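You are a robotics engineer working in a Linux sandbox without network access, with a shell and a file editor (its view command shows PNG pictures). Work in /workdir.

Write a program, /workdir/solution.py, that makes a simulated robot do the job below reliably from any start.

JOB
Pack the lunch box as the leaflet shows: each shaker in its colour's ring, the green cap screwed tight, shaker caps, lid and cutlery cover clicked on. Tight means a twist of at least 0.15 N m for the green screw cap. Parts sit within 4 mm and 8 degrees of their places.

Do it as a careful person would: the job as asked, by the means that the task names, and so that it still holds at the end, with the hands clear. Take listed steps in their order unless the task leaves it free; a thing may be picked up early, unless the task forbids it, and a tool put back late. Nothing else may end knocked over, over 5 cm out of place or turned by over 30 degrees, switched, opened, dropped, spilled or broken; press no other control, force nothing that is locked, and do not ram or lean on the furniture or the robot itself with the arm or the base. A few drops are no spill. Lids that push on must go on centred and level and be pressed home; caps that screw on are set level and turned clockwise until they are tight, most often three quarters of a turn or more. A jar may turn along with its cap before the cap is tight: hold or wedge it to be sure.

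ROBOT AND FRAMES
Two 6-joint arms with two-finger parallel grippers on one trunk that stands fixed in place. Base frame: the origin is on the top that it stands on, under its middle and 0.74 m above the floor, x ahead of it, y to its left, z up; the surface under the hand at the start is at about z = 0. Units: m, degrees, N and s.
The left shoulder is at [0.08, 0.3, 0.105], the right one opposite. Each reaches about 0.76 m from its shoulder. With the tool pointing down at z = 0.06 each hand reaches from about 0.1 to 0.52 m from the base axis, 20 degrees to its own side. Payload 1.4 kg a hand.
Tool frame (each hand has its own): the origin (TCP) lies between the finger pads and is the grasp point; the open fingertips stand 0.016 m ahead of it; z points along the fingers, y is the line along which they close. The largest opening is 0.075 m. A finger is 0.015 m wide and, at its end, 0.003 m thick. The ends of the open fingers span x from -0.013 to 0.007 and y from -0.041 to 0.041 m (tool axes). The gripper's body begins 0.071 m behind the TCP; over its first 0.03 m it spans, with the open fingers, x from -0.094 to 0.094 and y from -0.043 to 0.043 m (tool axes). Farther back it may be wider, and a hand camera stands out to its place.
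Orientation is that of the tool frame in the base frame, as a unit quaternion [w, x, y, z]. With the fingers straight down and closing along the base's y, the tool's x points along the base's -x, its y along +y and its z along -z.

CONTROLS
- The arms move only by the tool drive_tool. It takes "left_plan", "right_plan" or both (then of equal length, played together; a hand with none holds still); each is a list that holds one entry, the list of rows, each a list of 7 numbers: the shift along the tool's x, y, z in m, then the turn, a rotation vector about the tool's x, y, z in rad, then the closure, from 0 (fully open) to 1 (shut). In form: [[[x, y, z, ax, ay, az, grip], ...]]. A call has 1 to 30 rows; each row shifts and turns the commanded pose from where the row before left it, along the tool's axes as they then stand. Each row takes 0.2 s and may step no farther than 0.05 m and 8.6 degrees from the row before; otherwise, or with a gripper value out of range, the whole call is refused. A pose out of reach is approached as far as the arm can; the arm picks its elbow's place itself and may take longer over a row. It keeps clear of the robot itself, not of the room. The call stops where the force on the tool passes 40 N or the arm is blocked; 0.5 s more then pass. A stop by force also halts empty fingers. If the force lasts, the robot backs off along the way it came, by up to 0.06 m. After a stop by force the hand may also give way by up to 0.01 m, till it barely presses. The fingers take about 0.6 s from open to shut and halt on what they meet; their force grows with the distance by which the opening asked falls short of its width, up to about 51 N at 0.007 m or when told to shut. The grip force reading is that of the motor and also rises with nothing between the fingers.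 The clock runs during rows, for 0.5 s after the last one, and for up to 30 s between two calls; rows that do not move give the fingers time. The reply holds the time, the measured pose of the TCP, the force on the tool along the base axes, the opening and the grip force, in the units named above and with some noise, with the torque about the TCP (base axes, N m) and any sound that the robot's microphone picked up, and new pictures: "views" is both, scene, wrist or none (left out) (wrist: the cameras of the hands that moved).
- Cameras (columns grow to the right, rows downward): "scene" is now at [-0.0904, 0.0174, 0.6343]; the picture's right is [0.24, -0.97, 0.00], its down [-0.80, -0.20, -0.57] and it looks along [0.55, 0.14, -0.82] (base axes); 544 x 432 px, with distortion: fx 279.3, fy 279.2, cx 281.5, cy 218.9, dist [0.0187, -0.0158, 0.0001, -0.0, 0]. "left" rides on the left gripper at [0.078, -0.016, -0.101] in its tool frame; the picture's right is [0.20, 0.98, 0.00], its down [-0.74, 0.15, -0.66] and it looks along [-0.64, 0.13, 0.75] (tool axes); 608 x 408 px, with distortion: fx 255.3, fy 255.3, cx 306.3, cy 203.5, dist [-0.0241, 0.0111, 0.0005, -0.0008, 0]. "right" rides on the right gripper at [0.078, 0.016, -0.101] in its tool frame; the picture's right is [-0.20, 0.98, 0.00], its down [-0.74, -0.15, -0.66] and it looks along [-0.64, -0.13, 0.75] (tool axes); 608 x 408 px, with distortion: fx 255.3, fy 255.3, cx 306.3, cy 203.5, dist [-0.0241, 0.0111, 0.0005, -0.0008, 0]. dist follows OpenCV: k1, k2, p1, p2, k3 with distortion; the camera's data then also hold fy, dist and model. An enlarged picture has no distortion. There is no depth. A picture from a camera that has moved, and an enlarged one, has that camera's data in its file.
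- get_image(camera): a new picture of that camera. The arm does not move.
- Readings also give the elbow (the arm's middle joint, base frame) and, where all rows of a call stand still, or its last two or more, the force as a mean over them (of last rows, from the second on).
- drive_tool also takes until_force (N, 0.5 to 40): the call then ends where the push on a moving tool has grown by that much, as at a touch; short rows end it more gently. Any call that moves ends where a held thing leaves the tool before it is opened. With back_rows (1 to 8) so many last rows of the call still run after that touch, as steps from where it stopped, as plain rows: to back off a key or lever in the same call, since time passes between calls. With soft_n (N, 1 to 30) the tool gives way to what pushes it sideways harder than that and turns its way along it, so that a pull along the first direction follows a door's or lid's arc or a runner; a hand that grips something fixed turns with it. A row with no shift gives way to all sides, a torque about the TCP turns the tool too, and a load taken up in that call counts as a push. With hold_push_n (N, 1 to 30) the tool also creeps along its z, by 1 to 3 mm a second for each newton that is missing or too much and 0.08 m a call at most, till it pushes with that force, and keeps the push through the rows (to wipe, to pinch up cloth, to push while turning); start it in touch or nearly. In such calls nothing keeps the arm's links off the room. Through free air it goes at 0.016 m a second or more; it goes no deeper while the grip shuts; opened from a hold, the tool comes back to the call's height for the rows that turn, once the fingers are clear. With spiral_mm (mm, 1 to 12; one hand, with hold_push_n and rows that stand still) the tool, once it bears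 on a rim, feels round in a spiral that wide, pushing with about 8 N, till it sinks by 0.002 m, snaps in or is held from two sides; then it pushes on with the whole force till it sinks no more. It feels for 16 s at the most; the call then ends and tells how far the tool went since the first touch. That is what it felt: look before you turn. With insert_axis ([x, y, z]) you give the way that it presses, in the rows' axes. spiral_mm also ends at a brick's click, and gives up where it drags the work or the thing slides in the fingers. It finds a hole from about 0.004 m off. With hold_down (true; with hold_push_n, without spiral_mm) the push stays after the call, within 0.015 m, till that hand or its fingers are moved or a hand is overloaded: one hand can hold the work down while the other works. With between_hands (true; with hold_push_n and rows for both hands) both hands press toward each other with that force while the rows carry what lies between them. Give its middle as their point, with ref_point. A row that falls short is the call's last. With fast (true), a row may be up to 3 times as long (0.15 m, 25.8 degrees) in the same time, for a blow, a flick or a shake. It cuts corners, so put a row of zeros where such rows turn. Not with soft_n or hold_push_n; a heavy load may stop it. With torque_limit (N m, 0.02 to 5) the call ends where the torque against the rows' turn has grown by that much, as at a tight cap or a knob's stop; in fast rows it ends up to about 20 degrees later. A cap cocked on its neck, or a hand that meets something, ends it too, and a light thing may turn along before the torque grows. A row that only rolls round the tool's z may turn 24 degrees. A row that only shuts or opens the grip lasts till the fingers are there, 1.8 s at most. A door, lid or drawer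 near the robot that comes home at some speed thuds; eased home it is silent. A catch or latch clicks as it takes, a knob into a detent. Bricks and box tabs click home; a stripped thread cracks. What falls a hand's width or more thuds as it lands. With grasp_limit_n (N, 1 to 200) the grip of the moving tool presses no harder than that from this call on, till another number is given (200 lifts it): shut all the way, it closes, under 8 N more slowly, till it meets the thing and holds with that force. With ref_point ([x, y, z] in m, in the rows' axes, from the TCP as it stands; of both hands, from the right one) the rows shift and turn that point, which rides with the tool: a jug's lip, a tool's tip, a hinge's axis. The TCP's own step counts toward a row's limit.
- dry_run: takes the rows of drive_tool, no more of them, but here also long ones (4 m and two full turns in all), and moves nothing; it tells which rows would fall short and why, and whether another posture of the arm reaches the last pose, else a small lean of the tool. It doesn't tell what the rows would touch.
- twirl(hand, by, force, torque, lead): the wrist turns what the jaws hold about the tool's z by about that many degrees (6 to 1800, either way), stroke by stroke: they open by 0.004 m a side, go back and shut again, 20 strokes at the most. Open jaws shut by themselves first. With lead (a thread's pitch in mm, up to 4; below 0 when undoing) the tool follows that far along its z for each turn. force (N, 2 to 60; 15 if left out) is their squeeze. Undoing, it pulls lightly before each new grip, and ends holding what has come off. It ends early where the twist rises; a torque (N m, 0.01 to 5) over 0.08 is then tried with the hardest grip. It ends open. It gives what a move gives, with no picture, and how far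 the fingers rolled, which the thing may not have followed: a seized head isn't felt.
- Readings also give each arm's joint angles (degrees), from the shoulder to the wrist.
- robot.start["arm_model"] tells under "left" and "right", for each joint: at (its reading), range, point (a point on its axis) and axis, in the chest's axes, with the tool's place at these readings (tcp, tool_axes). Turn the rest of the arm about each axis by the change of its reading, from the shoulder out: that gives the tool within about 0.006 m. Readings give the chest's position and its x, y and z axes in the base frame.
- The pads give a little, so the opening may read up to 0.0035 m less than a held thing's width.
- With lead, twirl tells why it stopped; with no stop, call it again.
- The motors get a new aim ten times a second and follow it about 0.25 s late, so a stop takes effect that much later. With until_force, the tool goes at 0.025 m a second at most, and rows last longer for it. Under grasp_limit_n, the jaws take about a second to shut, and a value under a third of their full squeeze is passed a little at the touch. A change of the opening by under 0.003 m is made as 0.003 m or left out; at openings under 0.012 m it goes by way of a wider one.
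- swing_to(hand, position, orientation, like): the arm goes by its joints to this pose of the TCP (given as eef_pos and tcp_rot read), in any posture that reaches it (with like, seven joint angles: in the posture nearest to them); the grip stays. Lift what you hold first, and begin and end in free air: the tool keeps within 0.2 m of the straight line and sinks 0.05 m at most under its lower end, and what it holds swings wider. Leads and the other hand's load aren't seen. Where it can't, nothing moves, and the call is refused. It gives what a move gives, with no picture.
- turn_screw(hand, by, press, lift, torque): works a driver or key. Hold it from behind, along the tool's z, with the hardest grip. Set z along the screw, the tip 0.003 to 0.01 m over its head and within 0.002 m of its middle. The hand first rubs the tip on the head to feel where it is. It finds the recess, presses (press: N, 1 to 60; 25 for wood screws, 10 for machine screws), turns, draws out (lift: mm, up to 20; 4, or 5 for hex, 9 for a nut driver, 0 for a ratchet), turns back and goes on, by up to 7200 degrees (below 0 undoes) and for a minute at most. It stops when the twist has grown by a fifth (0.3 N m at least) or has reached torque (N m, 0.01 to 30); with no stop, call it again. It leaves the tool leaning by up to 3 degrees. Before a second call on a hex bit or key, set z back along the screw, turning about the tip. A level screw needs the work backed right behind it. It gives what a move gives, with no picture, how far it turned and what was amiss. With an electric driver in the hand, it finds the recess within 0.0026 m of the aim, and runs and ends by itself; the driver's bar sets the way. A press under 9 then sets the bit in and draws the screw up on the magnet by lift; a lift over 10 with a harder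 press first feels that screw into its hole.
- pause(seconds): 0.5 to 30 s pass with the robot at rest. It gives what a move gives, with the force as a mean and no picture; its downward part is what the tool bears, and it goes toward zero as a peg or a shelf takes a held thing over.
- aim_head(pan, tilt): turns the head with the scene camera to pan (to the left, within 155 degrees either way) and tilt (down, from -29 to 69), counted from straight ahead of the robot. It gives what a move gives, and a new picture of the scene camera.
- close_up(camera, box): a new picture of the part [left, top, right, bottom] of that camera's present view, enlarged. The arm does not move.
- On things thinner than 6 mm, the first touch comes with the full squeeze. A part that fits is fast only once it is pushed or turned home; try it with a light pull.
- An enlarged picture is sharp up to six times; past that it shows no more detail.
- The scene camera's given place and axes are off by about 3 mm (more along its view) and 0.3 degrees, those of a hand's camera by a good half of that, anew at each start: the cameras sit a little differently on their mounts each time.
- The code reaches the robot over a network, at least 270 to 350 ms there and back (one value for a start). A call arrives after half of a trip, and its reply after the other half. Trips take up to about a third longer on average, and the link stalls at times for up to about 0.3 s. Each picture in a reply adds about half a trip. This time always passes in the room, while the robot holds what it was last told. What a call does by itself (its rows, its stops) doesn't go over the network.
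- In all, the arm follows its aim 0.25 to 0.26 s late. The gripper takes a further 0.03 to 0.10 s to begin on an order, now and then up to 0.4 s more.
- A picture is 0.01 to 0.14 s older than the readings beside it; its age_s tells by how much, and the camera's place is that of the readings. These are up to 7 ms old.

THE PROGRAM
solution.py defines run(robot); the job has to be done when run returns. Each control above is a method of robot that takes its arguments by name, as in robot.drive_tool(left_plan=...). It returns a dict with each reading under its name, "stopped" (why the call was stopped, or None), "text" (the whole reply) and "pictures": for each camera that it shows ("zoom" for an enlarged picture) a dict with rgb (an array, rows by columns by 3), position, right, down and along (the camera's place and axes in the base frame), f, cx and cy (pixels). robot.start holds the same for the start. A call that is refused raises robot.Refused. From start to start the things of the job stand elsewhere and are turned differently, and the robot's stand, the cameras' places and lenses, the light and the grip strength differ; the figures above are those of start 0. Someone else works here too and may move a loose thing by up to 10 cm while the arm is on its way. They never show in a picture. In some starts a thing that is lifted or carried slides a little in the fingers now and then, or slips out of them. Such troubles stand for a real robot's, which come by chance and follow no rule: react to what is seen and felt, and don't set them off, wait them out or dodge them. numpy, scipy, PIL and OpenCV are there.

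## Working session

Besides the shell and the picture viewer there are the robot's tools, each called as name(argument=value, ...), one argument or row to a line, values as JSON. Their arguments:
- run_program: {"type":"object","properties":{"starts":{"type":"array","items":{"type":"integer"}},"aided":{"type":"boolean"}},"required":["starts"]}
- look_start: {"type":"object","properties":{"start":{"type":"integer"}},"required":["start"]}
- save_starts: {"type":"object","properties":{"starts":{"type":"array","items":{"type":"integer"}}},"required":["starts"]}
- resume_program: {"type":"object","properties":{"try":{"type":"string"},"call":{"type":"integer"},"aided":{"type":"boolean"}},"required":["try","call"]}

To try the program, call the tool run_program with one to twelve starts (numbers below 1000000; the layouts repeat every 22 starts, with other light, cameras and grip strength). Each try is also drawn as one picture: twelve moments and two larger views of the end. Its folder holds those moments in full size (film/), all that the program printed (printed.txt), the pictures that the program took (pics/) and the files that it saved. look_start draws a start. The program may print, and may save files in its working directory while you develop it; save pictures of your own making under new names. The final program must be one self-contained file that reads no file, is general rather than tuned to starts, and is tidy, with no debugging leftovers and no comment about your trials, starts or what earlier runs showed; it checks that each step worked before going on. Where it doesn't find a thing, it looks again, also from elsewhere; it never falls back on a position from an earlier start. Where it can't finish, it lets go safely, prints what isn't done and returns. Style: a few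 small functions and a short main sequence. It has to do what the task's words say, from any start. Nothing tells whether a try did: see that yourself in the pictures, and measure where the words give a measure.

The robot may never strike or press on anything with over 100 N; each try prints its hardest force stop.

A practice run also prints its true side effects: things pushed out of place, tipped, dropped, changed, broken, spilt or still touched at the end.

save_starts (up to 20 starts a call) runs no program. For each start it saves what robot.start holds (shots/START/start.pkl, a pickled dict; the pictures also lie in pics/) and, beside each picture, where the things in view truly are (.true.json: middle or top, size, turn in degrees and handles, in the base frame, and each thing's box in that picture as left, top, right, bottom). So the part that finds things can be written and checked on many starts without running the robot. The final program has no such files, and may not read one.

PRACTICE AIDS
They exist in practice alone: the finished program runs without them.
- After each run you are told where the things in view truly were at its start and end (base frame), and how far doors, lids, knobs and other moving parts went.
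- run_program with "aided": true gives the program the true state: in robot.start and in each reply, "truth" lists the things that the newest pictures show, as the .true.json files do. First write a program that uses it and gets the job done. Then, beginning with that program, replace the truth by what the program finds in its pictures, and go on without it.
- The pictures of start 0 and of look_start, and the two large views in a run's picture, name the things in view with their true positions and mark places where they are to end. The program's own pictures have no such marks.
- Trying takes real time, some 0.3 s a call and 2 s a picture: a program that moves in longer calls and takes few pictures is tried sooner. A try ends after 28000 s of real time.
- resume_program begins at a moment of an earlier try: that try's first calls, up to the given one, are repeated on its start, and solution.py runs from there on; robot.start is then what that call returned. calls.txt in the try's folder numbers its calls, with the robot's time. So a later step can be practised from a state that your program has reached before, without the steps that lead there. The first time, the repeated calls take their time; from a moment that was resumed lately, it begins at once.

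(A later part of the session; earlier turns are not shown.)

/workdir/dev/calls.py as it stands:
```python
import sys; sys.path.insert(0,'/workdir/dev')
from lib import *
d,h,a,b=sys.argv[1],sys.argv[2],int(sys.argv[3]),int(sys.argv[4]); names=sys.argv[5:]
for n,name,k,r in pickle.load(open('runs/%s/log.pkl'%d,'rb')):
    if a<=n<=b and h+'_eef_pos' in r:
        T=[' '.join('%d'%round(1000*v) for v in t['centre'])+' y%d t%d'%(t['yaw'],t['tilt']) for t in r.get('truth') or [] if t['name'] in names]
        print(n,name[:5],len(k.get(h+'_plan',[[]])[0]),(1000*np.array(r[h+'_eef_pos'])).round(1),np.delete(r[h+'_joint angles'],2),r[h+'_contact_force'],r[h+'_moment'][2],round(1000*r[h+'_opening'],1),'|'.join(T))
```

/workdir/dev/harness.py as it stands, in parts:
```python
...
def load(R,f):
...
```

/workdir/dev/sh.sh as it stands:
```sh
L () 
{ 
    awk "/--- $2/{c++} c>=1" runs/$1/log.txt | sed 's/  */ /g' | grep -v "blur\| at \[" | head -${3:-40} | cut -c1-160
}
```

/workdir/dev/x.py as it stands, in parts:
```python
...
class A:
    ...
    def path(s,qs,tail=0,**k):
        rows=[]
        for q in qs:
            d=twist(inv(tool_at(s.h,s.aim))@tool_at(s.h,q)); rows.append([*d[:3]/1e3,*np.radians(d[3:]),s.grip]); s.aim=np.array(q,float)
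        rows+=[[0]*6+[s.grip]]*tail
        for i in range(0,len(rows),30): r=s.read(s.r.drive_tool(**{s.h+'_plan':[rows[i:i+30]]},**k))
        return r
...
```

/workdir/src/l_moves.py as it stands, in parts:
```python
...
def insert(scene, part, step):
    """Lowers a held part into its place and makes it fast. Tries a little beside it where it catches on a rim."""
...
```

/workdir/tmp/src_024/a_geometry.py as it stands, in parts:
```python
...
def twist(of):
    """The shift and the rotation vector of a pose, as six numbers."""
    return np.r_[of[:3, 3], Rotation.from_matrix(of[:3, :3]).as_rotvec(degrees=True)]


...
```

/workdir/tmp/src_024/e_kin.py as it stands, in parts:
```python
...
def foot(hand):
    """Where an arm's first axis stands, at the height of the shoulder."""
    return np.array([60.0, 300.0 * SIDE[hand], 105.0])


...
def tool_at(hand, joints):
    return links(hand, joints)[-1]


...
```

```bash
cd /workdir; source dev/sh.sh; L 024_start23 "white cap" 95; python3 dev/calls.py 024_start23 right 418 450 'white shaker cap' 'salt shaker' | cut -c1-200
```

```text
--- white cap # 401
plan white cap 5.6 ('right', 35.0) None 1.1 0.3
 locate white cap 0.93 87 [ 1.8 0. -4. -0. 0. -0. ]
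 locate white cap 1.0 388 [ 2.9 0.3 -1.3 -0. -0. 0. ]
 locate white cap 1.0 388 [ 0.2 0.2 -0.1 -0. -0. 0. ]
 grasp white cap [-1. 0.9 -0.1 0.2 -0.5 0.2] opening 22.4 23.8 45.0
 in hand white cap 0.97 261 [-0.6 0.3 -1.1 0. -0. -0. ]
 locate box 0.81 449 [ 0.9 -1.2 1.4 -0.2 0.2 0.2]
 down [ 0.8 -0.2 2.4 -0.4 -0.8 -0.1]
 press 5 [ 0.1 0.2 0.3 -0.4 -0.4 -0.3]
 press 12 [-2. 0.9 -2.6 -0.3 0.1 -0.3]
 press 18 [-3.3 1.6 -4.7 -0.1 0.8 -0.2]
#427 STOP stopped in row 2 (right hand): the arm was blocked; the commanded pose is now the measured one
 caught [-0.6 -0.5 1.4 -0.4 -0.5 -0.4]
 in hand white cap 0.99 261 [ 0.6 0.6 0.8 0. -0. -0. ]
 locate box 0.85 436 [-0.4 0. -0. -0.1 0.1 -0. ]
 down [ 1.1 0.5 1.6 -0.4 -0.2 0. ]
 press 5 [-0.3 0.4 -0.5 -0.4 0.1 -0.1]
 press 12 [-1.5 1.7 -3.4 -0.4 0.2 -0. ]
 press 18 [-3.5 1.9 -6. -0.2 0.7 -0.1]
#447 STOP stopped in row 2 (right hand): the arm was blocked; the commanded pose is now the measured one
 caught [-0.1 -0.6 0.4 -0.5 -0.5 -0.3]
 in hand white cap 0.98 261 [-0.2 0.5 0.1 0. -0. -0. ]
 locate box 0.86 435 [-0. 0.1 -0.1 -0.1 0. 0. ]
 down [ 4.1 -0.1 6.5 -0.7 -1.6 -0. ]
 press 5 [ 3.3 -0. 4.6 -0.7 -1.3 -0.2]
 press 12 [ 2.9 1.2 1.9 -0.4 -1. -0.3]
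 press 18 [ 0.6 3.8 -3.3 -0.3 -0. -0.3]
#465 STOP stopped in row 2 (right hand): the arm was blocked; the commanded pose is now the measured one
 caught [ 4.3 -0.9 -2.4 -1. -1.1 -0.7]
 in hand white cap 0.87 220 [ 0.8 0.3 -6.7 0. -0. -0. ]
 locate box 0.81 435 [ 0.1 -0. -0.1 -0.1 0. 0. ]
 down [ 4.5 -0.2 3.7 -0.7 -1.5 -0.2]
 press 5 [ 4.3 0.3 1.8 -0.7 -1.3 -0.2]
 press 12 [ 2.3 0.3 -0.9 -0.7 -1. -0.2]
 press 18 [ 1.2 2.2 -4. -0.6 -0.6 -0.1]
#482 STOP stopped in row 2 (right hand): the arm was blocked; the commanded pose is now the measured one
 caught [ 4.3 -0.5 2. -1. -2. -0.3]
 in hand white cap 0.74 218 [ 2.3 0.6 -3.7 0. -0. -0. ]
 locate box 0.84 433 [ 0.2 0.4 -0. -0. 0. -0. ]
 down [ 1.6 -0.4 4.6 -0.4 -0.8 -0.2]
 press 5 [ 0.5 -0.3 2.6 -0.6 -1.1 -0.4]
 press 12 [-1.1 1.1 -0.1 -0.4 -0.4 -0.2]
 press 18 [-2.5 2. -3. -0.5 0.3 -0.3]
#503 STOP stopped in row 2 (right hand): the arm was blocked; the commanded pose is now the measured one
 caught [ 0.6 -0.1 3.1 -0.7 -1.1 -0.4]
 in hand white cap 0.87 236 [ 1.2 0.6 -2.1 -0. -0. 0. ]
 locate box 0.82 422 [-0.2 -0.2 -0.1 0. -0. -0. ]
 down [ 2.2 0.3 5.5 -0.4 -1.4 -0.1]
 press 5 [ 1. 0.7 3.5 -0.3 -1.1 -0.1]
 press 12 [-0.2 1.1 0.8 -0.4 -0.8 -0.2]
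 press 18 [-2.2 2.8 -2. 0. -0.2 -0.4]
#522 STOP stopped in row 2 (right hand): the arm was blocked; the commanded pose is now the measured one
 caught [ 0.5 0.7 4.1 -0.1 -1.3 -0.8]
TROUBLE the white cap does not go into its place
--- white cap # 525
 in hand white cap 0.85 221 [ 0.6 -0.3 -0.4 0. -0. -0. ]
plan white cap 13.3 ('right', 0.0) [180. 60. 0.] 5.0 0.3
 locate white cap 0.92 82 [ 0.9 -1.4 0.5 0. 0. 0. ]
 locate white cap 0.98 386 [ 0.3 -0.5 1.4 0. 0. -0. ]
 grasp white cap [-0.7 -0.5 1.2 -0. 0.3 0.1] opening 22.0 23.8 44.9
 in hand white cap 0.97 212 [ 0.4 0.9 0.6 -0. -0. -0. ]
plan white cap 0.3 ('left', 0.0) None 0.0 0.3
 locate white cap 0.95 77 [-2.6 -0.3 -0.6 0. 0. -0. ]
 locate white cap 1.0 385 [ 0.3 -0.4 0.3 0. 0. 0. ]
 grasp white cap [ 0.6 -1.3 0.9 -0.3 0.3 0. ] opening 22.0 23.8 44.4
 in hand white cap 0.87 211 [ 0.5 0.2 -0.3 0. -0. 0. ]
 locate box 0.75 500 [-0.5 3.6 -1.6 0.1 0. 0.7]
 down [-1.3 1.6 0.8 0.7 0.6 -0.2]
 press 5 [-1.5 1.4 0.1 0.6 0.7 -0.2]
 press 12 [-1.8 1.1 -1. 0.6 0.7 -0.1]
#573 heard: snap
 press 18 [-2. -0.2 -3.3 0.4 0.7 -0.1]
 TRUE [ 65.7 36.5 40. -135. ] tilt 0 top 52
== checkpoint white cap call 576 t 1200.5 cpu 90
--- green cap # 576
plan green cap 1.8 ('left', 12.0) None 0.0 1.7
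 locate green cap 0.9 147 [-1.2 0. 1.7 -0. 0. 0. ]
 locate green cap 0.82 389 [0. 0.1 0.4 0. 0. 0. ]
 grasp green cap [ 0.7 -1.2 0.3 0. 0. -0.1] opening 41.6 43 45.4
 in hand green cap 0.87 308 [-0.5 -0.3 1.3 0. 0. -0. ]
 locate box 0.79 371 [-0.1 -0.1 -0.4 0.1 -0.1 -0.1]
 down [0.1 1.4 4.8 0.4 0.2 0.2]
 turn 14 0.09 0.55 [ 0.3 1.1 3.3 0.2 0.4 -29.4] [-1.0, 1.4, 16.6]
 turn 14 0.03 0.43 [ -1.4 1.3 1. -0.2 0.9 -29.6] [-1.2, 0.8, 12.5]
 turn 14 0.05 0.38 [ -2.2 0.8 0.4 -0.5 1.3 -29.6] [-0.8, 1.3, 13.9]
 turn 14 0.07 0.48 [ -0.7 0.1 0.4 -0.4 0.9 -29.5] [-1.3, 0.5, 14.2]
 turn 14 0.08 0.57 [ 0.2 -0.3 1. -0.5 0.6 -29.4] [-2.2, -0.1, 14.1]
 turn 14 0.0 0.48 [ -0.9 0.1 1.4 -0.4 0.7 -29.5] [-1.8, 0.3, 14.3]
 turn 14 0.08 0.34 [ -1.8 0.8 0.7 -0.1 0.9 -29.7] [-2.6, 1.0, 14.4]
 turn 14 0.06 -0.08 [ -1.5 0.7 0.4 -0.3 0.7 -30.1] [-2.6, 0.5, 13.8]
 turn 14 0.08 0.72 [ -0.2 -0. 1.9 -0.5 0.8 -29.3] [-1.2, -0.2, 16.0]
 turn 14 0.25 1.73 [ -1. -0.4 1.5 -0.4 0.7 -28.3] [-1.4, 0.1, 14.1]
 turn 26 0.35 2.54 [ -1.4 -3.1 -3.6 -1.4 0.4 -27.5] [0.5, 0.7, 22.1]
 TRUE [ 28.6 36.1 38. -129. ] tilt 0 top 53
418 drive 6 [337.9 201.8  96.8] [ 58.3  49.6  45.   50.2  76.5 -16.4] [3.1, 5.3, 1.1] 0.04 22.4 345 201 26 y94 t0|345 201 73 y-99 t2
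419 drive 9 [338.2 202.2  74.8] [ 58.4  48.4  52.4  43.7  76.6 -16.2] [2.9, 4.5, 0.8] 0.07 22.4 345 201 26 y94 t1|345 202 51 y-99 t1
420 drive 1 [338.3 202.9  74.5] [ 58.4  48.4  52.6  43.3  76.6 -16.2] [3.4, 4.5, 1.1] 0.03 22.4 345 201 26 y94 t2|345 202 50 y-99 t1
421 drive 4 [338.1 202.8  71.7] [ 58.4  47.9  54.   42.1  76.6 -16.2] [3.3, 4.7, 1.8] 0.06 22.4 345 201 26 y94 t1|345 202 48 y-99 t1
422 drive 2 [338.2 202.8  71.5] [ 58.4  47.6  54.7  41.5  76.7 -16.2] [2.5, 3.1, 1.7] 0.0 22.4 345 201 26 y94 t1|345 202 47 y-99 t1
423 drive 2 [337.9 202.6  71.3] [ 58.4  47.2  55.6  40.7  76.7 -16.2] [3.3, 4.3, 1.7] 0.05 22.4 345 201 26 y94 t1|345 202 47 y-99 t1
424 drive 2 [337.3 202.1  69.1] [ 58.5  47.3  55.8  40.7  76.8 -16. ] [1.3, 2.3, 4.6] 0.07 22.4 345 201 25 y94 t1|345 202 47 y-99 t1
425 drive 3 [336.3 200.4  66.2] [ 58.5  47.5  55.9  41.1  76.8 -16.1] [-0.4, -0.9, 8.8] 0.03 22.4 345 201 25 y94 t1|345 202 47 y-99 t1
426 drive 2 [335.4 199.5  64. ] [ 58.5  47.8  55.5  41.8  76.9 -16.1] [-1.1, -0.6, 14.4] 0.05 22.4 345 201 25 y94 t1|345 201 47 y-99 t1
427 drive 2 [337.  200.7  67.8] [ 58.4  47.3  55.9  40.9  76.9 -16. ] [0.7, 0.6, 5.8] -0.03 22.4 345 201 25 y94 t1|345 201 47 y-99 t1
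428 swing 0 [337.9 201.3  70.2] [ 58.4  47.2  55.9  40.8  76.8 -16. ] [-1.7, -3.2, 0.5] 0.03 22.4 345 201 26 y94 t1|345 201 47 y-99 t1
429 drive 2 [338.3 201.3  70.6] [ 58.3  47.2  55.8  40.8  76.8 -16. ] [0.5, -0.1, -0.1] -0.02 22.4 345 201 26 y94 t1|345 201 47 y-99 t1
430 drive 4 [338.2 201.7  96.8] [ 58.3  49.   46.3  49.2  76.4 -16.6] [-3.8, -5.5, -2.3] -0.02 22.4 345 201 26 y94 t0|344 202 74 y-99 t1
431 drive 6 [337.5 202.2  97.3] [ 58.4  49.4  45.4  49.9  76.6 -16.4] [3.8, 4.6, 1.4] 0.06 22.4 345 201 26 y94 t0|344 202 73 y-99 t1
434 drive 6 [338.4 202.   95.5] [ 58.2  49.9  44.9  50.2  76.3 -16.4] [4.2, 4.8, 1.6] 0.07 22.4 345 201 26 y94 t0|345 201 71 y-99 t2
435 drive 6 [337.8 201.8  97.1] [ 58.3  49.6  45.1  50.2  76.2 -16.1] [2.1, 4.1, 0.7] 0.05 22.4 345 201 26 y94 t0|344 201 73 y-99 t1
436 drive 6 [339.2 201.4  96.4] [ 58.1  50.1  44.2  50.7  76.2 -16.4] [2.3, 2.5, 0.6] 0.03 22.4 345 201 26 y94 t0|346 201 72 y-99 t2
437 drive 6 [339.4 202.1  99. ] [ 58.1  49.6  44.8  50.2  76.  -16.4] [3.0, 5.9, 2.3] 0.04 22.4 345 201 26 y94 t0|346 202 75 y-98 t1
438 drive 6 [338.4 202.5 100.4] [ 58.3  49.4  44.7  50.2  76.3 -16.4] [2.3, 4.4, 1.3] 0.04 22.4 345 201 26 y94 t0|345 202 76 y-98 t1
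439 drive 9 [337.8 203.3  75.1] [ 58.4  48.9  51.2  44.5  76.5 -16.3] [3.5, 4.4, -0.4] 0.02 22.4 345 201 26 y94 t1|345 202 51 y-99 t1
440 drive 1 [337.8 203.3  75.1] [ 58.4  48.8  51.6  44.2  76.5 -16.3] [4.0, 5.6, 0.9] 0.04 22.4 345 201 26 y94 t1|345 202 51 y-99 t1
441 drive 4 [337.7 203.4  71.8] [ 58.4  48.4  53.1  42.8  76.5 -16.3] [2.9, 4.5, 0.8] 0.07 22.4 345 202 26 y94 t2|345 202 48 y-99 t1
442 drive 1 [337.8 203.3  71.8] [ 58.4  48.2  53.5  42.5  76.6 -16.3] [3.0, 4.0, 1.1] 0.03 22.4 345 202 26 y95 t2|345 202 48 y-99 t1
443 drive 1 [337.9 203.6  71.7] [ 58.4  48.2  53.6  42.3  76.6 -16.3] [3.3, 4.0, 1.7] 0.01 22.4 345 202 26 y95 t2|345 203 48 y-99 t1
444 drive 2 [337.7 202.3  69.5] [ 58.5  48.1  54.2  42.1  76.7 -16.2] [1.8, 1.6, 3.5] 0.03 22.4 345 201 26 y95 t1|345 202 47 y-99 t1
445 drive 3 [336.2 201.4  66.6] [ 58.5  47.6  55.5  41.2  76.8 -16.2] [1.2, 3.1, 10.5] 0.01 22.4 345 201 25 y95 t1|345 202 47 y-99 t1
446 drive 2 [335.6 199.7  63.9] [ 58.6  47.8  55.7  41.5  76.8 -16.1] [1.3, 1.8, 16.7] -0.02 22.4 345 201 25 y95 t1|345 202 47 y-99 t1
447 drive 2 [337.4 201.7  68.7] [ 58.5  47.5  55.5  41.1  76.8 -16.1] [-0.3, -0.3, 4.7] -0.04 22.4 345 201 25 y95 t1|345 202 47 y-99 t1
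448 swing 0 [338.6 202.1  70.4] [ 58.4  47.4  55.5  40.9  76.7 -16.1] [0.6, 2.0, 1.7] -0.02 22.4 345 201 26 y95 t1|345 202 47 y-99 t1
449 drive 2 [339.1 201.8  70.4] [ 58.3  47.3  55.5  40.9  76.7 -16.1] [0.3, 0.1, 0.3] -0.03 22.4 345 201 26 y95 t1|345 202 47 y-99 t1
450 drive 4 [337.2 201.   97.2] [ 58.3  48.7  46.7  49.1  76.3 -16.2] [-2.7, -5.4, -1.4] -0.05 22.4 345 201 26 y95 t0|343 201 75 y-99 t1
```

```bash
cd /workdir; cat > tmp/lead.py <<'E'
import sys; sys.path.insert(0,'/workdir/dev')
from lib import *
np.set_printoptions(linewidth=200,suppress=True)
out=[]
for d in sorted(glob.glob('runs/02[1-9]_*')):
    try: lags=pickle.load(open(d+'/lags.pkl','rb')); log={n:r for n,_,_,r in pickle.load(open(d+'/log.pkl','rb'))}
    except Exception: continue
    for n,h,before,after,aim,goal,sense,_,push,rows in lags:
        r=log[n]
        if push>=12:
            t=twist(inv(tool_at(h,before))@tool_at(h,aim))
            out.append((norm(t[:3]),norm(t[3:]),abs(aim-before).max(),push,d[5:],n,r[h+'_contact_force'],(r['stopped'] or '')[:70],'snap' in r['text'],round(norm(tool_at(h,goal)[:2,3]-foot(h)[:2]))))
out.sort(key=lambda o:-o[0])
for o in out[:45]: print(np.round(o[:3]),*o[3:])
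print([ (np.round(o[:3]),o[3:]) for o in out[45:] if o[7]])
E
python3 tmp/lead.py
```

```text
[159.  29.  13.] 24 024_start23 522 [-0.5, 0.9, 5.5] stopped in row 2 (right hand): the arm was blocked; the commanded pose False 585
[157.  29.  15.] 24 024_start23 482 [-0.5, 0.3, 3.8] stopped in row 2 (right hand): the arm was blocked; the commanded pose False 577
[156.  28.  13.] 24 024_start23 465 [1.0, 0.5, 4.2] stopped in row 2 (right hand): the arm was blocked; the commanded pose False 577
[155.  28.  13.] 24 024_start23 503 [0.2, -0.1, 3.6] stopped in row 2 (right hand): the arm was blocked; the commanded pose False 582
[153.  28.  12.] 24 024_start23 427 [0.7, 0.6, 5.8] stopped in row 2 (right hand): the arm was blocked; the commanded pose False 574
[150.  28.  14.] 24 024_start23 447 [-0.3, -0.3, 4.7] stopped in row 2 (right hand): the arm was blocked; the commanded pose False 574
[127.  24.   9.] 30 021_start22 462 [0.5, 0.1, 25.4]  True 523
[124.  25.  14.] 18 021_start27 432 [0.2, -0.2, 18.1]  True 390
[123.  22.  10.] 18 024_start23 521 [-1.6, -2.0, 15.8]  False 585
[123.  22.  10.] 18 024_start23 464 [0.7, 0.8, 14.3]  False 577
[121.  22.  11.] 18 024_start23 481 [0.9, 1.6, 17.2]  False 577
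[118.  21.  10.] 18 024_start23 502 [0.9, 1.2, 13.7]  False 582
[117.  21.  10.] 18 024_start23 426 [-1.1, -0.6, 14.4]  False 574
[116.  64.  63.] 26 024_start32 502 [1.7, 2.1, 22.4]  False 498
[115.  19.  10.] 26 024_start32 501 [-2.0, -1.9, 24.4]  False 501
[114.  21.  10.] 18 024_start23 446 [1.3, 1.8, 16.7]  False 574
[107.  19.  10.] 35 023_start48 676 [2.2, -1.5, 30.2]  True 446
[104.  19.   6.] 24 021_start22 461 [0.5, 2.1, 20.4]  False 523
[104.  20.   8.] 24 024_start48 675 [1.3, -0.3, 19.4]  True 505
[100.  16.   9.] 30 024_start32 415 [-1.4, -2.5, 25.7]  True 469
[93. 16.  8.] 30 023_start48 675 [2.9, -1.3, 26.9]  False 446
[92. 18.  9.] 12 021_start27 431 [1.5, 0.5, 12.3]  False 390
[90. 15.  8.] 30 024_start32 390 [1.4, 0.8, 25.1]  True 448
[89. 63. 60.] 26 021_start27 542 [-0.3, -1.1, 25.1]  False 457
[85. 15.  8.] 24 021_start27 455 [-0.4, -1.0, 23.9]  True 422
[84. 15.  7.] 12 024_start23 463 [0.7, 1.8, 12.3]  False 577
[84. 14.  6.] 12 024_start23 520 [1.5, 2.2, 12.8]  False 585
[83. 15.  7.] 12 024_start23 480 [2.1, 2.2, 12.1]  False 577
[81. 13.  7.] 24 024_start32 414 [-1.0, -2.1, 20.1]  False 469
[80. 14.  7.] 12 024_start23 501 [0.2, -1.4, 9.6]  False 582
[79. 14.  6.] 12 024_start23 425 [-0.4, -0.9, 8.8]  False 574
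[78. 14.  5.] 18 021_start22 460 [0.2, -0.1, 13.7]  False 523
[77. 15.  6.] 18 024_start48 674 [1.1, -1.7, 14.6]  False 505
[77. 14.  5.] 18 023_start44 425 [0.2, 0.4, 15.0]  True 524
[77. 13.  6.] 12 024_start23 445 [1.2, 3.1, 10.5]  False 574
[76. 13.  6.] 26 021_start27 541 [0.4, 2.6, 20.2]  False 455
[75. 13.  6.] 24 023_start48 674 [1.8, -1.5, 22.6]  False 446
[72. 12.  7.] 24 024_start32 389 [0.4, 0.2, 21.4]  False 448
[71. 13.  6.] 12 023_start44 673 [-5.7, 4.1, 21.2]  False 245
[68. 11.  5.] 14 024_start32 447 [-1.7, -1.3, 12.7]  False 501
[68. 11.  6.] 14 024_start32 489 [1.3, 0.3, 14.7]  False 501
[68. 15.  6.] 24 023_start60 640 [-2.4, 0.9, 23.1]  True 256
[68. 11.  6.] 18 021_start27 454 [0.6, 0.0, 20.7]  False 422
[67. 11.  6.] 14 024_start32 483 [-1.5, -1.5, 14.2]  False 501
[67. 11.  6.] 14 024_start32 465 [-1.2, -2.0, 12.2]  False 501
[]
```

```bash
cd /workdir; source dev/sh.sh; L 024_start48 "lid" 75; L 024_start24 "cover" 60 | tail -32
```

```text
--- lid # 557
 locate box 0.85 602 [-2.1 -3. 1.9 0.3 -0. -0.6]
 verify frittata 1 1.0 111 [ 0. 0.7 0.9 -0.2 -0.2 -0.9]
 verify frittata 2 0.98 110 [ 0.6 0.5 0.9 0. -0.1 -2.7]
 verify ice pack 0.96 141 [-0.2 1.7 0.1 0.1 0. 0.2]
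 verify tomato 1 1.0 68 [-0.1 0. 0.2 -0.2 -0.3 0. ]
 verify tomato 2 1.0 65 [ 0.2 -1.2 0.9 0.3 0.2 0. ]
 verify tomato 3 1.0 64 [ 0.2 -0.1 0.6 -0.4 -0.2 -0. ]
plan lid 2.7 ('left', 24.0) None 0.0 0.2
 locate lid 0.88 1004 [-0.7 2.2 0.2 -0.2 0. -0.4]
 locate lid 0.88 980 [-0.8 -0.1 0.1 -0.1 -0. -0. ]
 grasp lid [ 0.2 0.9 0.5 -0.3 0.3 -0.2] opening 55.4 55.5 50.0
 side view 2.55 [ 91. -15. 15. 0. -0. 40.]
#573 STOP stopped in row 5 (left hand): the held thing left the tool; the commanded pose is now the measured one
TROUBLE the left arm was stopped: stopped in row 5 (left hand): the held thing left the tool; the commanded pose is now the measured one
--- lid # 574
 locate box 0.87 601 [-2. -3. 1.9 0.3 -0. -0.6]
 verify frittata 1 0.97 111 [-0. 0.7 1. -0.1 0. -0.8]
 verify frittata 2 0.97 111 [ 0.6 0.4 0.9 0. 0. -2.7]
 verify ice pack 0.96 141 [-0.2 1.7 0.1 0.2 0.1 0.2]
 verify tomato 1 1.0 68 [-0.1 0. 0.3 -0.2 -0.3 0. ]
 verify tomato 2 1.0 65 [ 0.2 -1.2 0.9 0.3 0.2 0. ]
 verify tomato 3 1.0 64 [ 0.2 -0.1 0.6 -0.4 -0.2 -0. ]
plan lid 2.7 ('left', 24.0) None 0.0 0.2
 locate lid 0.85 1006 [-1.6 1.5 0.3 -0.5 0.3 -0.3]
 locate lid 0.86 986 [-1.3 -0. 0. 0.1 -0.4 -0.1]
 grasp lid [ 0.7 2.1 -0. -0.4 0.2 -0.2] opening 55.4 55.5 50.1
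 side view 2.55 [ 91. -15. 15. 0. -0. 40.]
 in hand lid 0.75 897 [ 0.8 -0. -0.3 0.8 -0.5 -0.3]
 locate box 0.79 124 [-2.1 -0.3 0.1 0. 0. -0.7]
 down [-0.1 -1.6 11.2 0.7 -0.9 0.1]
 press 5 [-0.4 -1.9 9.8 0.7 -0.8 0.1]
 caught [-0.4 -1.9 9.8 0.7 -0.8 0.1]
 side view 2.56 [ 91. -15. 15. -0. 0. 40.]
 in hand lid 0.76 897 [ 0. 0.4 -0.4 0.1 -0. 0. ]
 locate box 0.88 145 [ 0.1 -3.5 0. -0.1 0. -0. ]
 down [ 1.1 -0.5 11.1 0.6 -0.9 0.5]
 press 5 [ 0.7 -0.8 9.9 0.7 -1. 0.4]
 caught [ 0.7 -0.8 9.9 0.7 -1. 0.4]
 side view 2.56 [ 91. -15. 15. 0. -0. 40.]
 in hand lid 0.75 902 [ 1.4 -0.1 3.7 -0.3 1.9 0.2]
 locate box 0.94 146 [-0.9 -0.1 0.3 -0. 0. 0.2]
 down [ 1.2 -0.6 12.1 1. -1.1 0.3]
 press 5 [ 0.9 -1.1 10.9 0.8 -0.9 0.4]
 caught [ 0.9 -1.1 10.9 0.8 -0.9 0.4]
 side view 2.55 [ 91. -15. 15. -0. -0. 40.]
 in hand lid 0.68 914 [0.1 0. 5.4 0.2 0.1 0.3]
 locate box 0.94 147 [ 0.3 -0.1 0.3 -0. 0.1 0.1]
 down [ 0.9 0.5 4.9 0.9 -0.6 -0. ]
 press 5 [ 0.7 0.1 2.1 1. -0.8 -0.1]
 press 12 [ 0.1 -0.3 0.3 0.9 -0.6 0. ]
 press 18 [-1.6 -1.1 -1.5 0.7 -0.1 -0. ]
#675 heard: snap
 press 24 [-2.5 -2.5 -5.3 0.4 0.2 -0.2]
 TRUE [-304.9 -47.7 0. -157. ] tilt 0 top 39 stale
== checkpoint lid call 678 t 1487.3 cpu 93
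--- spoon # 678
plan spoon 22.4 ('left', 24.0) None 0.8 18.2
 locate spoon 0.95 193 [ 0.9 -0.8 -0.7 0. -0. -0.5]
 locate spoon 0.97 408 [ 0.5 0.3 -0.1 0. -0.1 -0. ]
 grasp spoon [ 0.8 0.7 2.9 -0.1 0. -0.1] opening 9.2 10 35.6
 in hand spoon 1.0 197 [-0.1 0.1 -1.2 0.1 -0.3 0.1]
 locate lid 0.9 739 [-1. -0.6 1.7 0. -0.1 0.1]
 down [ 0.4 -0. 3.8 0.3 -0.3 0.2]
 locate lid 0.88 932 [-0.3 -0.2 0. 0. -0. -0. ]
 verify spoon 0.97 177 [ 0.7 0.3 -1. 0.1 -0.2 0. ]
 TRUE [ 2.2 13. 59. -0. ] tilt 0 top 67
== checkpoint spoon call 704 t 1534.2 cpu 95
--- fork # 704
plan fork 22.3 ('right', 24.0) None 0.1 18.2
 locate fork 0.88 206 [ 0.1 0.3 -0.5 -0. 0.2 -0.4]
 locate fork 0.87 394 [-0. -0.1 -0.4 0. 0.3 0.1]
 grasp fork [-1.9 1.8 1.3 0.3 -0. 0.1] opening 9.2 10 35.4
 in hand fork 0.9 282 [ 0.2 -0.3 2.1 0.7 -1.6 0.1]
 locate lid 0.91 735 [ 1.8 2.8 -3.3 -0. 0. 0.6]
--- cover # 585
 locate lid 0.87 1111 [ 0.5 -1. 1.2 0.1 0. 0.3]
 verify spoon 0.71 199 [ 0.6 0.5 0.7 0.8 -0.2 -0.3]
 verify fork 0.99 146 [ 0.9 -0.5 0.2 -0.6 0.9 -0.2]
plan cover 17.0 ('left', 45.0) [240. 100. 30.] 9.0 0.0
 locate cover 0.95 501 [-2.1 -1.3 1.5 0.4 0.2 -0.4]
 locate cover 0.96 501 [-5.9 -0. -0. 0.2 0.1 0. ]
 locate cover 0.95 504 [-0.2 0. -0.2 0.1 0. 0.1]
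 grasp cover [ 1.2 0.1 0. -0.1 -0. 0.2] opening 49.0 50 45.1
 in hand cover 0.81 492 [-0.1 0.2 0.1 -0.3 -1.2 -0.2]
plan cover 0.0 ('left', 0.0) None 0.0 0.0
 locate cover 0.76 368 [ 1.4 2. 0.6 0.1 -0.1 0.5]
 locate cover 0.77 368 [-0.2 -0.2 -0. 0.1 -0.1 -0. ]
 grasp cover [ 0.1 -1.1 1.1 0.3 -0.1 -0. ] opening 49.0 50 45.2
#624 STOP stopped in row 10 (left hand): the held thing left the tool; the commanded pose is now the measured one
TROUBLE the left arm was stopped: stopped in row 10 (left hand): the held thing left the tool; the commanded pose is now the measured one
--- cover # 625
 locate lid 0.85 1111 [ 0.6 -1. 1.1 0.1 0.1 0.4]
 verify spoon 0.72 199 [ 0.6 0.5 0.7 0.8 -0.1 -0.3]
 verify fork 0.99 146 [ 0.8 -0.5 0.2 -0.6 1. -0.2]
plan cover 0.0 ('left', 0.0) None 0.0 0.0
 locate cover 0.89 368 [-1.9 0.3 0.5 0.9 -0.7 -0. ]
 locate cover 0.81 368 [-0.3 0.1 0.1 0. 0. -0. ]
 grasp cover [-0.9 -1.4 0.5 -0.3 -0.3 0. ] opening 49.0 50 45.0
 in hand cover 0.76 472 [ 0.8 -0. 0. 0.9 -1. -0.2]
 locate lid 0.85 521 [ 0.6 0.1 -0. 0. -0.1 0.1]
 down [-0.3 0.8 1.5 0.1 0.3 -0. ]
#671 heard: snap
 press 5 [-0.6 0.1 0.6 -0. 0.3 0.1]
 TRUE [ 0. 0. 66. -180.] tilt 0 top 87
== checkpoint cover call 674 t 1426.9 cpu 88
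The lunch box is packed.
```

```bash
cd /workdir; source dev/sh.sh; L 024_start33 "tomato 1" 110;  python3 dev/calls.py 024_start33 right 243 256 'orange tomato' | cut -c1-220
```

```text
--- tomato 1 # 219
plan tomato 1 0.6 ('right', 0.0) None 0.0 0.6
 locate tomato 1 1.0 53 [ 2.2 -0.2 -3.7 -0. 0. 0. ]
 locate tomato 1 1.0 308 [-0.7 0.5 2.2 -0. 0. -0. ]
 grasp tomato 1 [0.9 0.1 2. 0.2 0.5 0.2] opening 22.4 24 7.9
 in hand tomato 1 0.9 229 [ 1.7 -0.2 0. 0. 0. 0. ]
 locate box 0.76 497 [ 0.3 -0.2 -0.5 0. 0.2 0.5]
 down [-0.3 1.4 0.5 -0.4 0. -0. ]
 locate box 0.79 467 [-0.5 0.2 -0.1 0. 0.1 -0.1]
 verify tomato 1 0.95 38 [-0. 1.3 -0.1 -0. 0. -0. ]
 TRUE [ 90. -36.3 4. -117. ] tilt 1 top 29
== checkpoint tomato 1 call 242 t 583.5 cpu 52
--- tomato 2 # 242
plan tomato 2 3.8 ('right', 24.0) None 1.5 0.6
 locate tomato 2 1.0 60 [ 4.1 0.8 -1.2 -0. 0. -0. ]
 locate tomato 2 0.98 364 [-0.4 0.2 1.3 0. 0. 0. ]
#251 STOP stopped in row 2 (right hand): the held thing left the tool; the commanded pose is now the measured one
TROUBLE the right arm was stopped: stopped in row 2 (right hand): the held thing left the tool; the commanded pose is now the measured one
--- tomato 2 # 252
plan tomato 2 6.5 ('right', 12.13) None 1.6 0.6
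 locate tomato 2 0.76 55 [ 4.3 -6.4 -9.8 0. 0. 0. ]
 locate tomato 2 0.87 334 [ 3.5 -3.6 -4.8 0. 0. -0. ]
TROUBLE the right hand cannot get there with the tomato 2
--- tomato 2 # 259
plan tomato 2 67.1 ('right', 24.0) None 65.9 0.6
 moved tomato 2 0.16 [-9.8 9.6 15.6 -0. -0. 0. ]
 locate tomato 2 0.65 67 [ 4.7 -1.7 -5.3 0. 0. -0. ]
 locate tomato 2 0.71 334 [10.7 -0.2 -9.5 0. 0. -0. ]
 locate tomato 2 0.88 364 [ 5.4 -1.3 -3.8 0. 0. 0. ]
TROUBLE the right hand cannot get there with the tomato 2
--- tomato 2 # 271
draw 17.124386480848884 [ 3. 62. 26. 64. 90. -2.] [ 632. -270. 55.] [-110. -6.]
 locate tomato 2 0.86 58 [ 1.4 1.2 -0.1 -0. -0. 0. ]
 moved tomato 2 0.02 [21.2 14.5 18.8 0. -0. -0. ]
 locate tomato 2 0.75 35 [ 0.2 -2. -3.8 0. -0. -0. ]
plan tomato 2 4.5 ('right', 24.0) None 1.9 0.6
 search tomato 2 0.24 19 [ 4.3 -2.7 3.8 -0. 0. 0. ]
 lost tomato 2 0.24 19
TROUBLE the tomato 2 is not where it was
--- tomato 2 # 285
plan tomato 2 9.1 ('right', 35.0) None 1.6 0.6
 lost tomato 2 0.0 0
TROUBLE the tomato 2 is not where it was
--- tomato 2 # 310
plan tomato 2 8.9 ('right', 24.0) None 1.0 0.6
 locate tomato 2 0.83 23 [ 4. 6.4 -18.8 0. 0. -0. ]
TROUBLE the right hand cannot get there with the tomato 2
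--- tomato 2 # 335
draw 17.278371465772878 [ 5. 36. 73. 43. 90. -2.] [ 559. -253. 55.] [-110. -10.]
 moved tomato 2 0.2 [-12.2 -7.1 18.8 -0. 0. -0. ]
 locate tomato 2 0.84 36 [ 6.6 -1.8 -10. -0. 0. 0. ]
 moved tomato 2 0.03 [78.5 6.1 10. 0. 0. 0. ]
 moved tomato 3 0.27 [-9.3 -0. 0.5 -0. 0. -0. ]
 locate tomato 2 1.0 22 [ 5.1 -0.8 -3.3 0. 0. -0. ]
plan tomato 2 3.9 ('right', 24.0) None 0.9 0.6
 locate tomato 2 0.82 45 [ 6. 0.3 -4.8 0. -0. -0. ]
 locate tomato 2 0.84 262 [ 1.4 -2.2 -2.1 0. 0. 0. ]
 locate tomato 2 0.91 253 [ 2.4 0.5 -2.5 -0. 0. 0. ]
 locate tomato 2 0.93 245 [ 1. -0.5 -2.5 0. -0. 0. ]
 grasp tomato 2 [-7.3 1.9 -2.1 0.4 -1.7 0.3] opening 37.3 24 2.5
TROUBLE the fingers missed the tomato 2
Not done: tomato 2, tomato 3, pepper shaker, salt shaker, pot, black cap, white cap, green cap, lid, spoon, fork, cover
243 drive 30 [ 609.3 -271.4   60.5] [ 3.1 54.3 41.1 58.5 90.8  1.1] [3.9, -0.4, 0.6] 0.05 54.5 616 -272 12 y40 t0|265 -49 16 y150 t1
245 drive 11 [ 613.2 -269.2   58.2] [ 3.4 56.4 37.8 59.9 91.1  1.4] [5.3, 0.2, 0.3] 0.03 41.3 616 -272 12 y40 t0|265 -49 16 y150 t1
246 drive 6 [ 613.4 -269.5   61.5] [ 3.5 55.3 39.2 58.9 91.4  1.1] [6.1, 0.4, 0.8] -0.01 41.3 616 -272 12 y40 t0|265 -49 16 y150 t1
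247 drive 6 [ 615.5 -270.    62.3] [ 3.3 55.8 38.2 59.2 90.9  1. ] [1.0, -0.5, -0.7] 0.06 41.3 616 -272 12 y40 t0|265 -49 16 y150 t1
249 drive 4 [ 616.7 -270.6   36.9] [ 3.3 54.3 47.  51.5 91.3  1.1] [5.5, 0.4, 0.7] 0.05 41.3 616 -272 12 y40 t0|265 -49 16 y150 t1
250 drive 4 [ 615.4 -270.5   30.5] [ 3.4 54.  48.9 49.9 91.4  1.2] [5.6, 0.5, 0.6] 0.03 41.3 616 -272 12 y40 t0|265 -49 16 y150 t1
251 drive 2 [ 616.  -271.3   30.1] [ 3.3 53.9 49.1 49.7 91.5  1.2] [0.9, 0.0, -0.6] 0.01 22.1 616 -273 10 y40 t0|265 -49 16 y150 t1
252 swing 0 [ 616.1 -271.7   30.1] [ 3.3 53.9 49.1 49.7 91.5  1.2] [1.3, 0.7, -0.4] -0.02 22.1 616 -273 10 y40 t0|265 -49 16 y150 t1
253 drive 17 [ 611.  -268.9   60.6] [ 0.5 59.7 30.6 70.6 93.9 59.3] [-1.6, 0.0, -1.2] 0.04 54.1 616 -273 10 y40 t0|265 -49 16 y150 t1
255 drive 6 [ 616.  -276.4   49. ] [-0.3 60.7 31.5 68.5 93.8 58.4] [6.0, 0.3, 0.9] 0.01 29.0 616 -273 10 y40 t0|265 -49 16 y150 t1
256 drive 6 [ 615.5 -275.2   51.3] [-0.2 62.3 27.6 71.3 93.7 58.7] [0.5, 0.3, -0.2] 0.04 29.0 616 -273 10 y40 t0|265 -49 16 y150 t1
```

```bash
cd /workdir; cat > tmp/soft.py <<'E'
import sys; sys.path.insert(0,'/workdir/dev')
from lib import *
for d in sorted(glob.glob('runs/%s*'%sys.argv[1])):
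    try: log=pickle.load(open(d+'/log.pkl','rb'))
    except Exception: continue
    print(d); op={}
    for i,(n,name,k,r) in enumerate(log):
        for h in ('left','right'):
            if name=='drive_tool' and h+'_plan' in k and k.get('grasp_limit_n',200)<7:
                want=75*(1-k[h+'_plan'][0][-1][6])
                if want<op[h]-3 and abs(want-op.get('w'+h,99))>0.1 and r[h+'_grasp_force']>0.5 or r['stopped']:
                    nxt=[(round(1000*q[h+'_opening'],1),q[h+'_grasp_force']) for _,nm,kk,q in log[i:i+6] if h+'_opening' in q]
                    print('  ',n,h,'from %.1f to %.1f lim %s'%(op[h],want,k['grasp_limit_n']),nxt,(r['stopped'] or '')[:60],[l for l in r['text'].split('\n') if 'heard' in l])
            if name=='drive_tool' and h+'_plan' in k: op['w'+h]=75*(1-k[h+'_plan'][0][-1][6])
            if h+'_opening' in r: op[h]=1000*r[h+'_opening']
E
python3 tmp/soft.py 024; python3 tmp/soft.py 023_start6
```

```text
runs/024_start23
   157 left from 59.7 to 40.8 lim 3 [(41.6, 6.2), (41.6, 6.0), (41.6, 6.0), (41.6, 6.0)]  []
   180 left from 59.7 to 40.8 lim 3 [(41.6, 6.0), (41.6, 5.4), (41.6, 6.0), (41.6, 5.7)]  []
   228 left from 42.0 to 21.8 lim 3 [(23.4, 2.9), (23.4, 2.7), (23.4, 2.9), (23.4, 2.7)]  []
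   255 left from 41.4 to 21.8 lim 3 [(22.0, 7.9), (22.0, 7.8), (22.0, 7.4), (22.0, 7.0)]  []
   279 left from 41.0 to 21.8 lim 3 [(22.6, 3.6), (22.6, 3.8), (22.6, 3.2), (22.6, 3.9)]  []
runs/024_start24
   153 left from 60.0 to 40.8 lim 3 [(42.2, 4.2), (42.2, 4.3), (42.2, 4.1), (42.2, 3.9)]  []
   177 left from 60.0 to 40.8 lim 3 [(41.8, 4.7), (41.8, 4.3), (41.8, 4.8), (41.8, 5.0)]  []
   230 left from 40.7 to 21.8 lim 3 [(23.2, 2.2), (23.2, 2.6), (23.2, 1.8), (23.2, 2.6)]  []
   257 left from 41.0 to 21.8 lim 3 [(22.8, 3.8), (22.8, 3.4), (22.8, 3.5), (22.8, 3.6)]  []
   282 left from 41.8 to 21.8 lim 3 [(23.2, 1.8), (23.2, 2.6), (23.2, 2.4), (23.2, 2.1)]  []
runs/024_start28
runs/024_start32
   160 right from 60.0 to 40.8 lim 3 [(42.5, 2.8), (42.3, 2.8), (42.3, 2.4), (42.3, 2.1)]  []
   188 left from 60.0 to 40.8 lim 3 [(42.5, 2.8), (42.5, 2.6), (42.5, 2.7), (42.5, 2.7)]  []
   240 right from 38.4 to 21.8 lim 3 [(23.1, 3.8), (23.1, 3.5), (23.1, 3.3), (23.1, 3.3)]  []
   264 right from 41.1 to 21.8 lim 3 [(23.0, 3.6), (23.0, 4.4), (23.0, 3.6), (23.0, 3.7)]  []
   285 right from 41.0 to 21.8 lim 3 [(23.3, 2.4), (23.3, 2.5), (23.3, 3.2), (23.3, 2.6)]  []
runs/024_start33
   154 right from 60.1 to 40.8 lim 3 [(41.9, 4.4), (41.9, 4.2), (41.9, 4.6), (41.9, 4.6)]  []
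   180 right from 59.7 to 40.8 lim 3 [(42.2, 3.3), (42.2, 3.1), (42.2, 2.8), (42.2, 2.7)]  []
   228 right from 41.3 to 21.8 lim 3 [(22.4, 7.9), (22.4, 8.0), (22.4, 7.7), (22.4, 8.0)]  []
   251 right from 41.3 to 21.8 lim 3 [(22.1, 0.0), (22.1, 0.0), (54.1, 0.0), (29.0, 0.0), (29.0, 0.0)] stopped in row 2 (right hand): the held thing left the tool; []
   359 right from 40.9 to 21.8 lim 3 [(37.3, 2.5), (37.3, 3.0), (39.9, 0.1), (39.9, 0.1)]  []
runs/024_start48
   213 right from 59.7 to 40.8 lim 3 [(42.2, 3.4), (42.2, 3.5), (42.2, 3.4), (42.2, 3.6)]  []
   236 right from 60.1 to 40.8 lim 3 [(43.9, 6.7), (43.9, 7.1), (43.9, 6.9), (43.9, 7.6)]  []
   286 right from 41.3 to 21.8 lim 3 [(22.8, 4.2), (22.8, 4.0), (22.8, 3.5), (22.8, 3.4)]  []
   310 right from 40.9 to 21.8 lim 3 [(22.8, 5.1), (22.8, 5.4), (22.8, 5.5), (22.8, 5.1)]  []
   330 right from 40.9 to 21.8 lim 3 [(22.8, 4.7), (22.8, 5.0), (22.4, 4.8), (22.4, 4.6)]  []
runs/024_start57
runs/023_start60
   202 left from 60.8 to 0.0 lim 3 [(42.4, 2.9), (42.4, 2.6), (42.4, 3.6), (42.4, 3.4)]  []
   224 left from 60.3 to 0.0 lim 3 [(42.1, 4.6), (42.1, 4.7), (42.1, 4.1), (42.1, 4.0)]  []
   276 left from 41.1 to 0.0 lim 3 [(20.0, 16.7), (19.5, 5.4), (19.5, 5.2), (19.5, 4.7)]  []
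   297 left from 41.6 to 0.0 lim 3 [(22.9, 2.9), (22.9, 2.5), (22.9, 2.7), (22.9, 3.2)]  []
   323 left from 41.1 to 0.0 lim 3 [(23.4, 2.2), (23.4, 1.9), (23.4, 2.3), (23.4, 2.1)]  []
```

```bash
cd /workdir; ls runs/024_start48/fits | grep "^[56].*lid"; python3 dev/mont.py 2 0.5 $(ls runs/024_start48/fits/[56]*lid.jpg | sed -n '5,10p')
```

```text
566_8_lid.jpg
566_9_lid.jpg
568_0_lid.jpg
603_8_lid.jpg
603_9_lid.jpg
607_0_lid.jpg
614_3_lid.jpg
631_7_lid.jpg
648_1_lid.jpg
663_5_lid.jpg
663_6_lid.jpg
691_2_lid.jpg
692_4_lid.jpg
```

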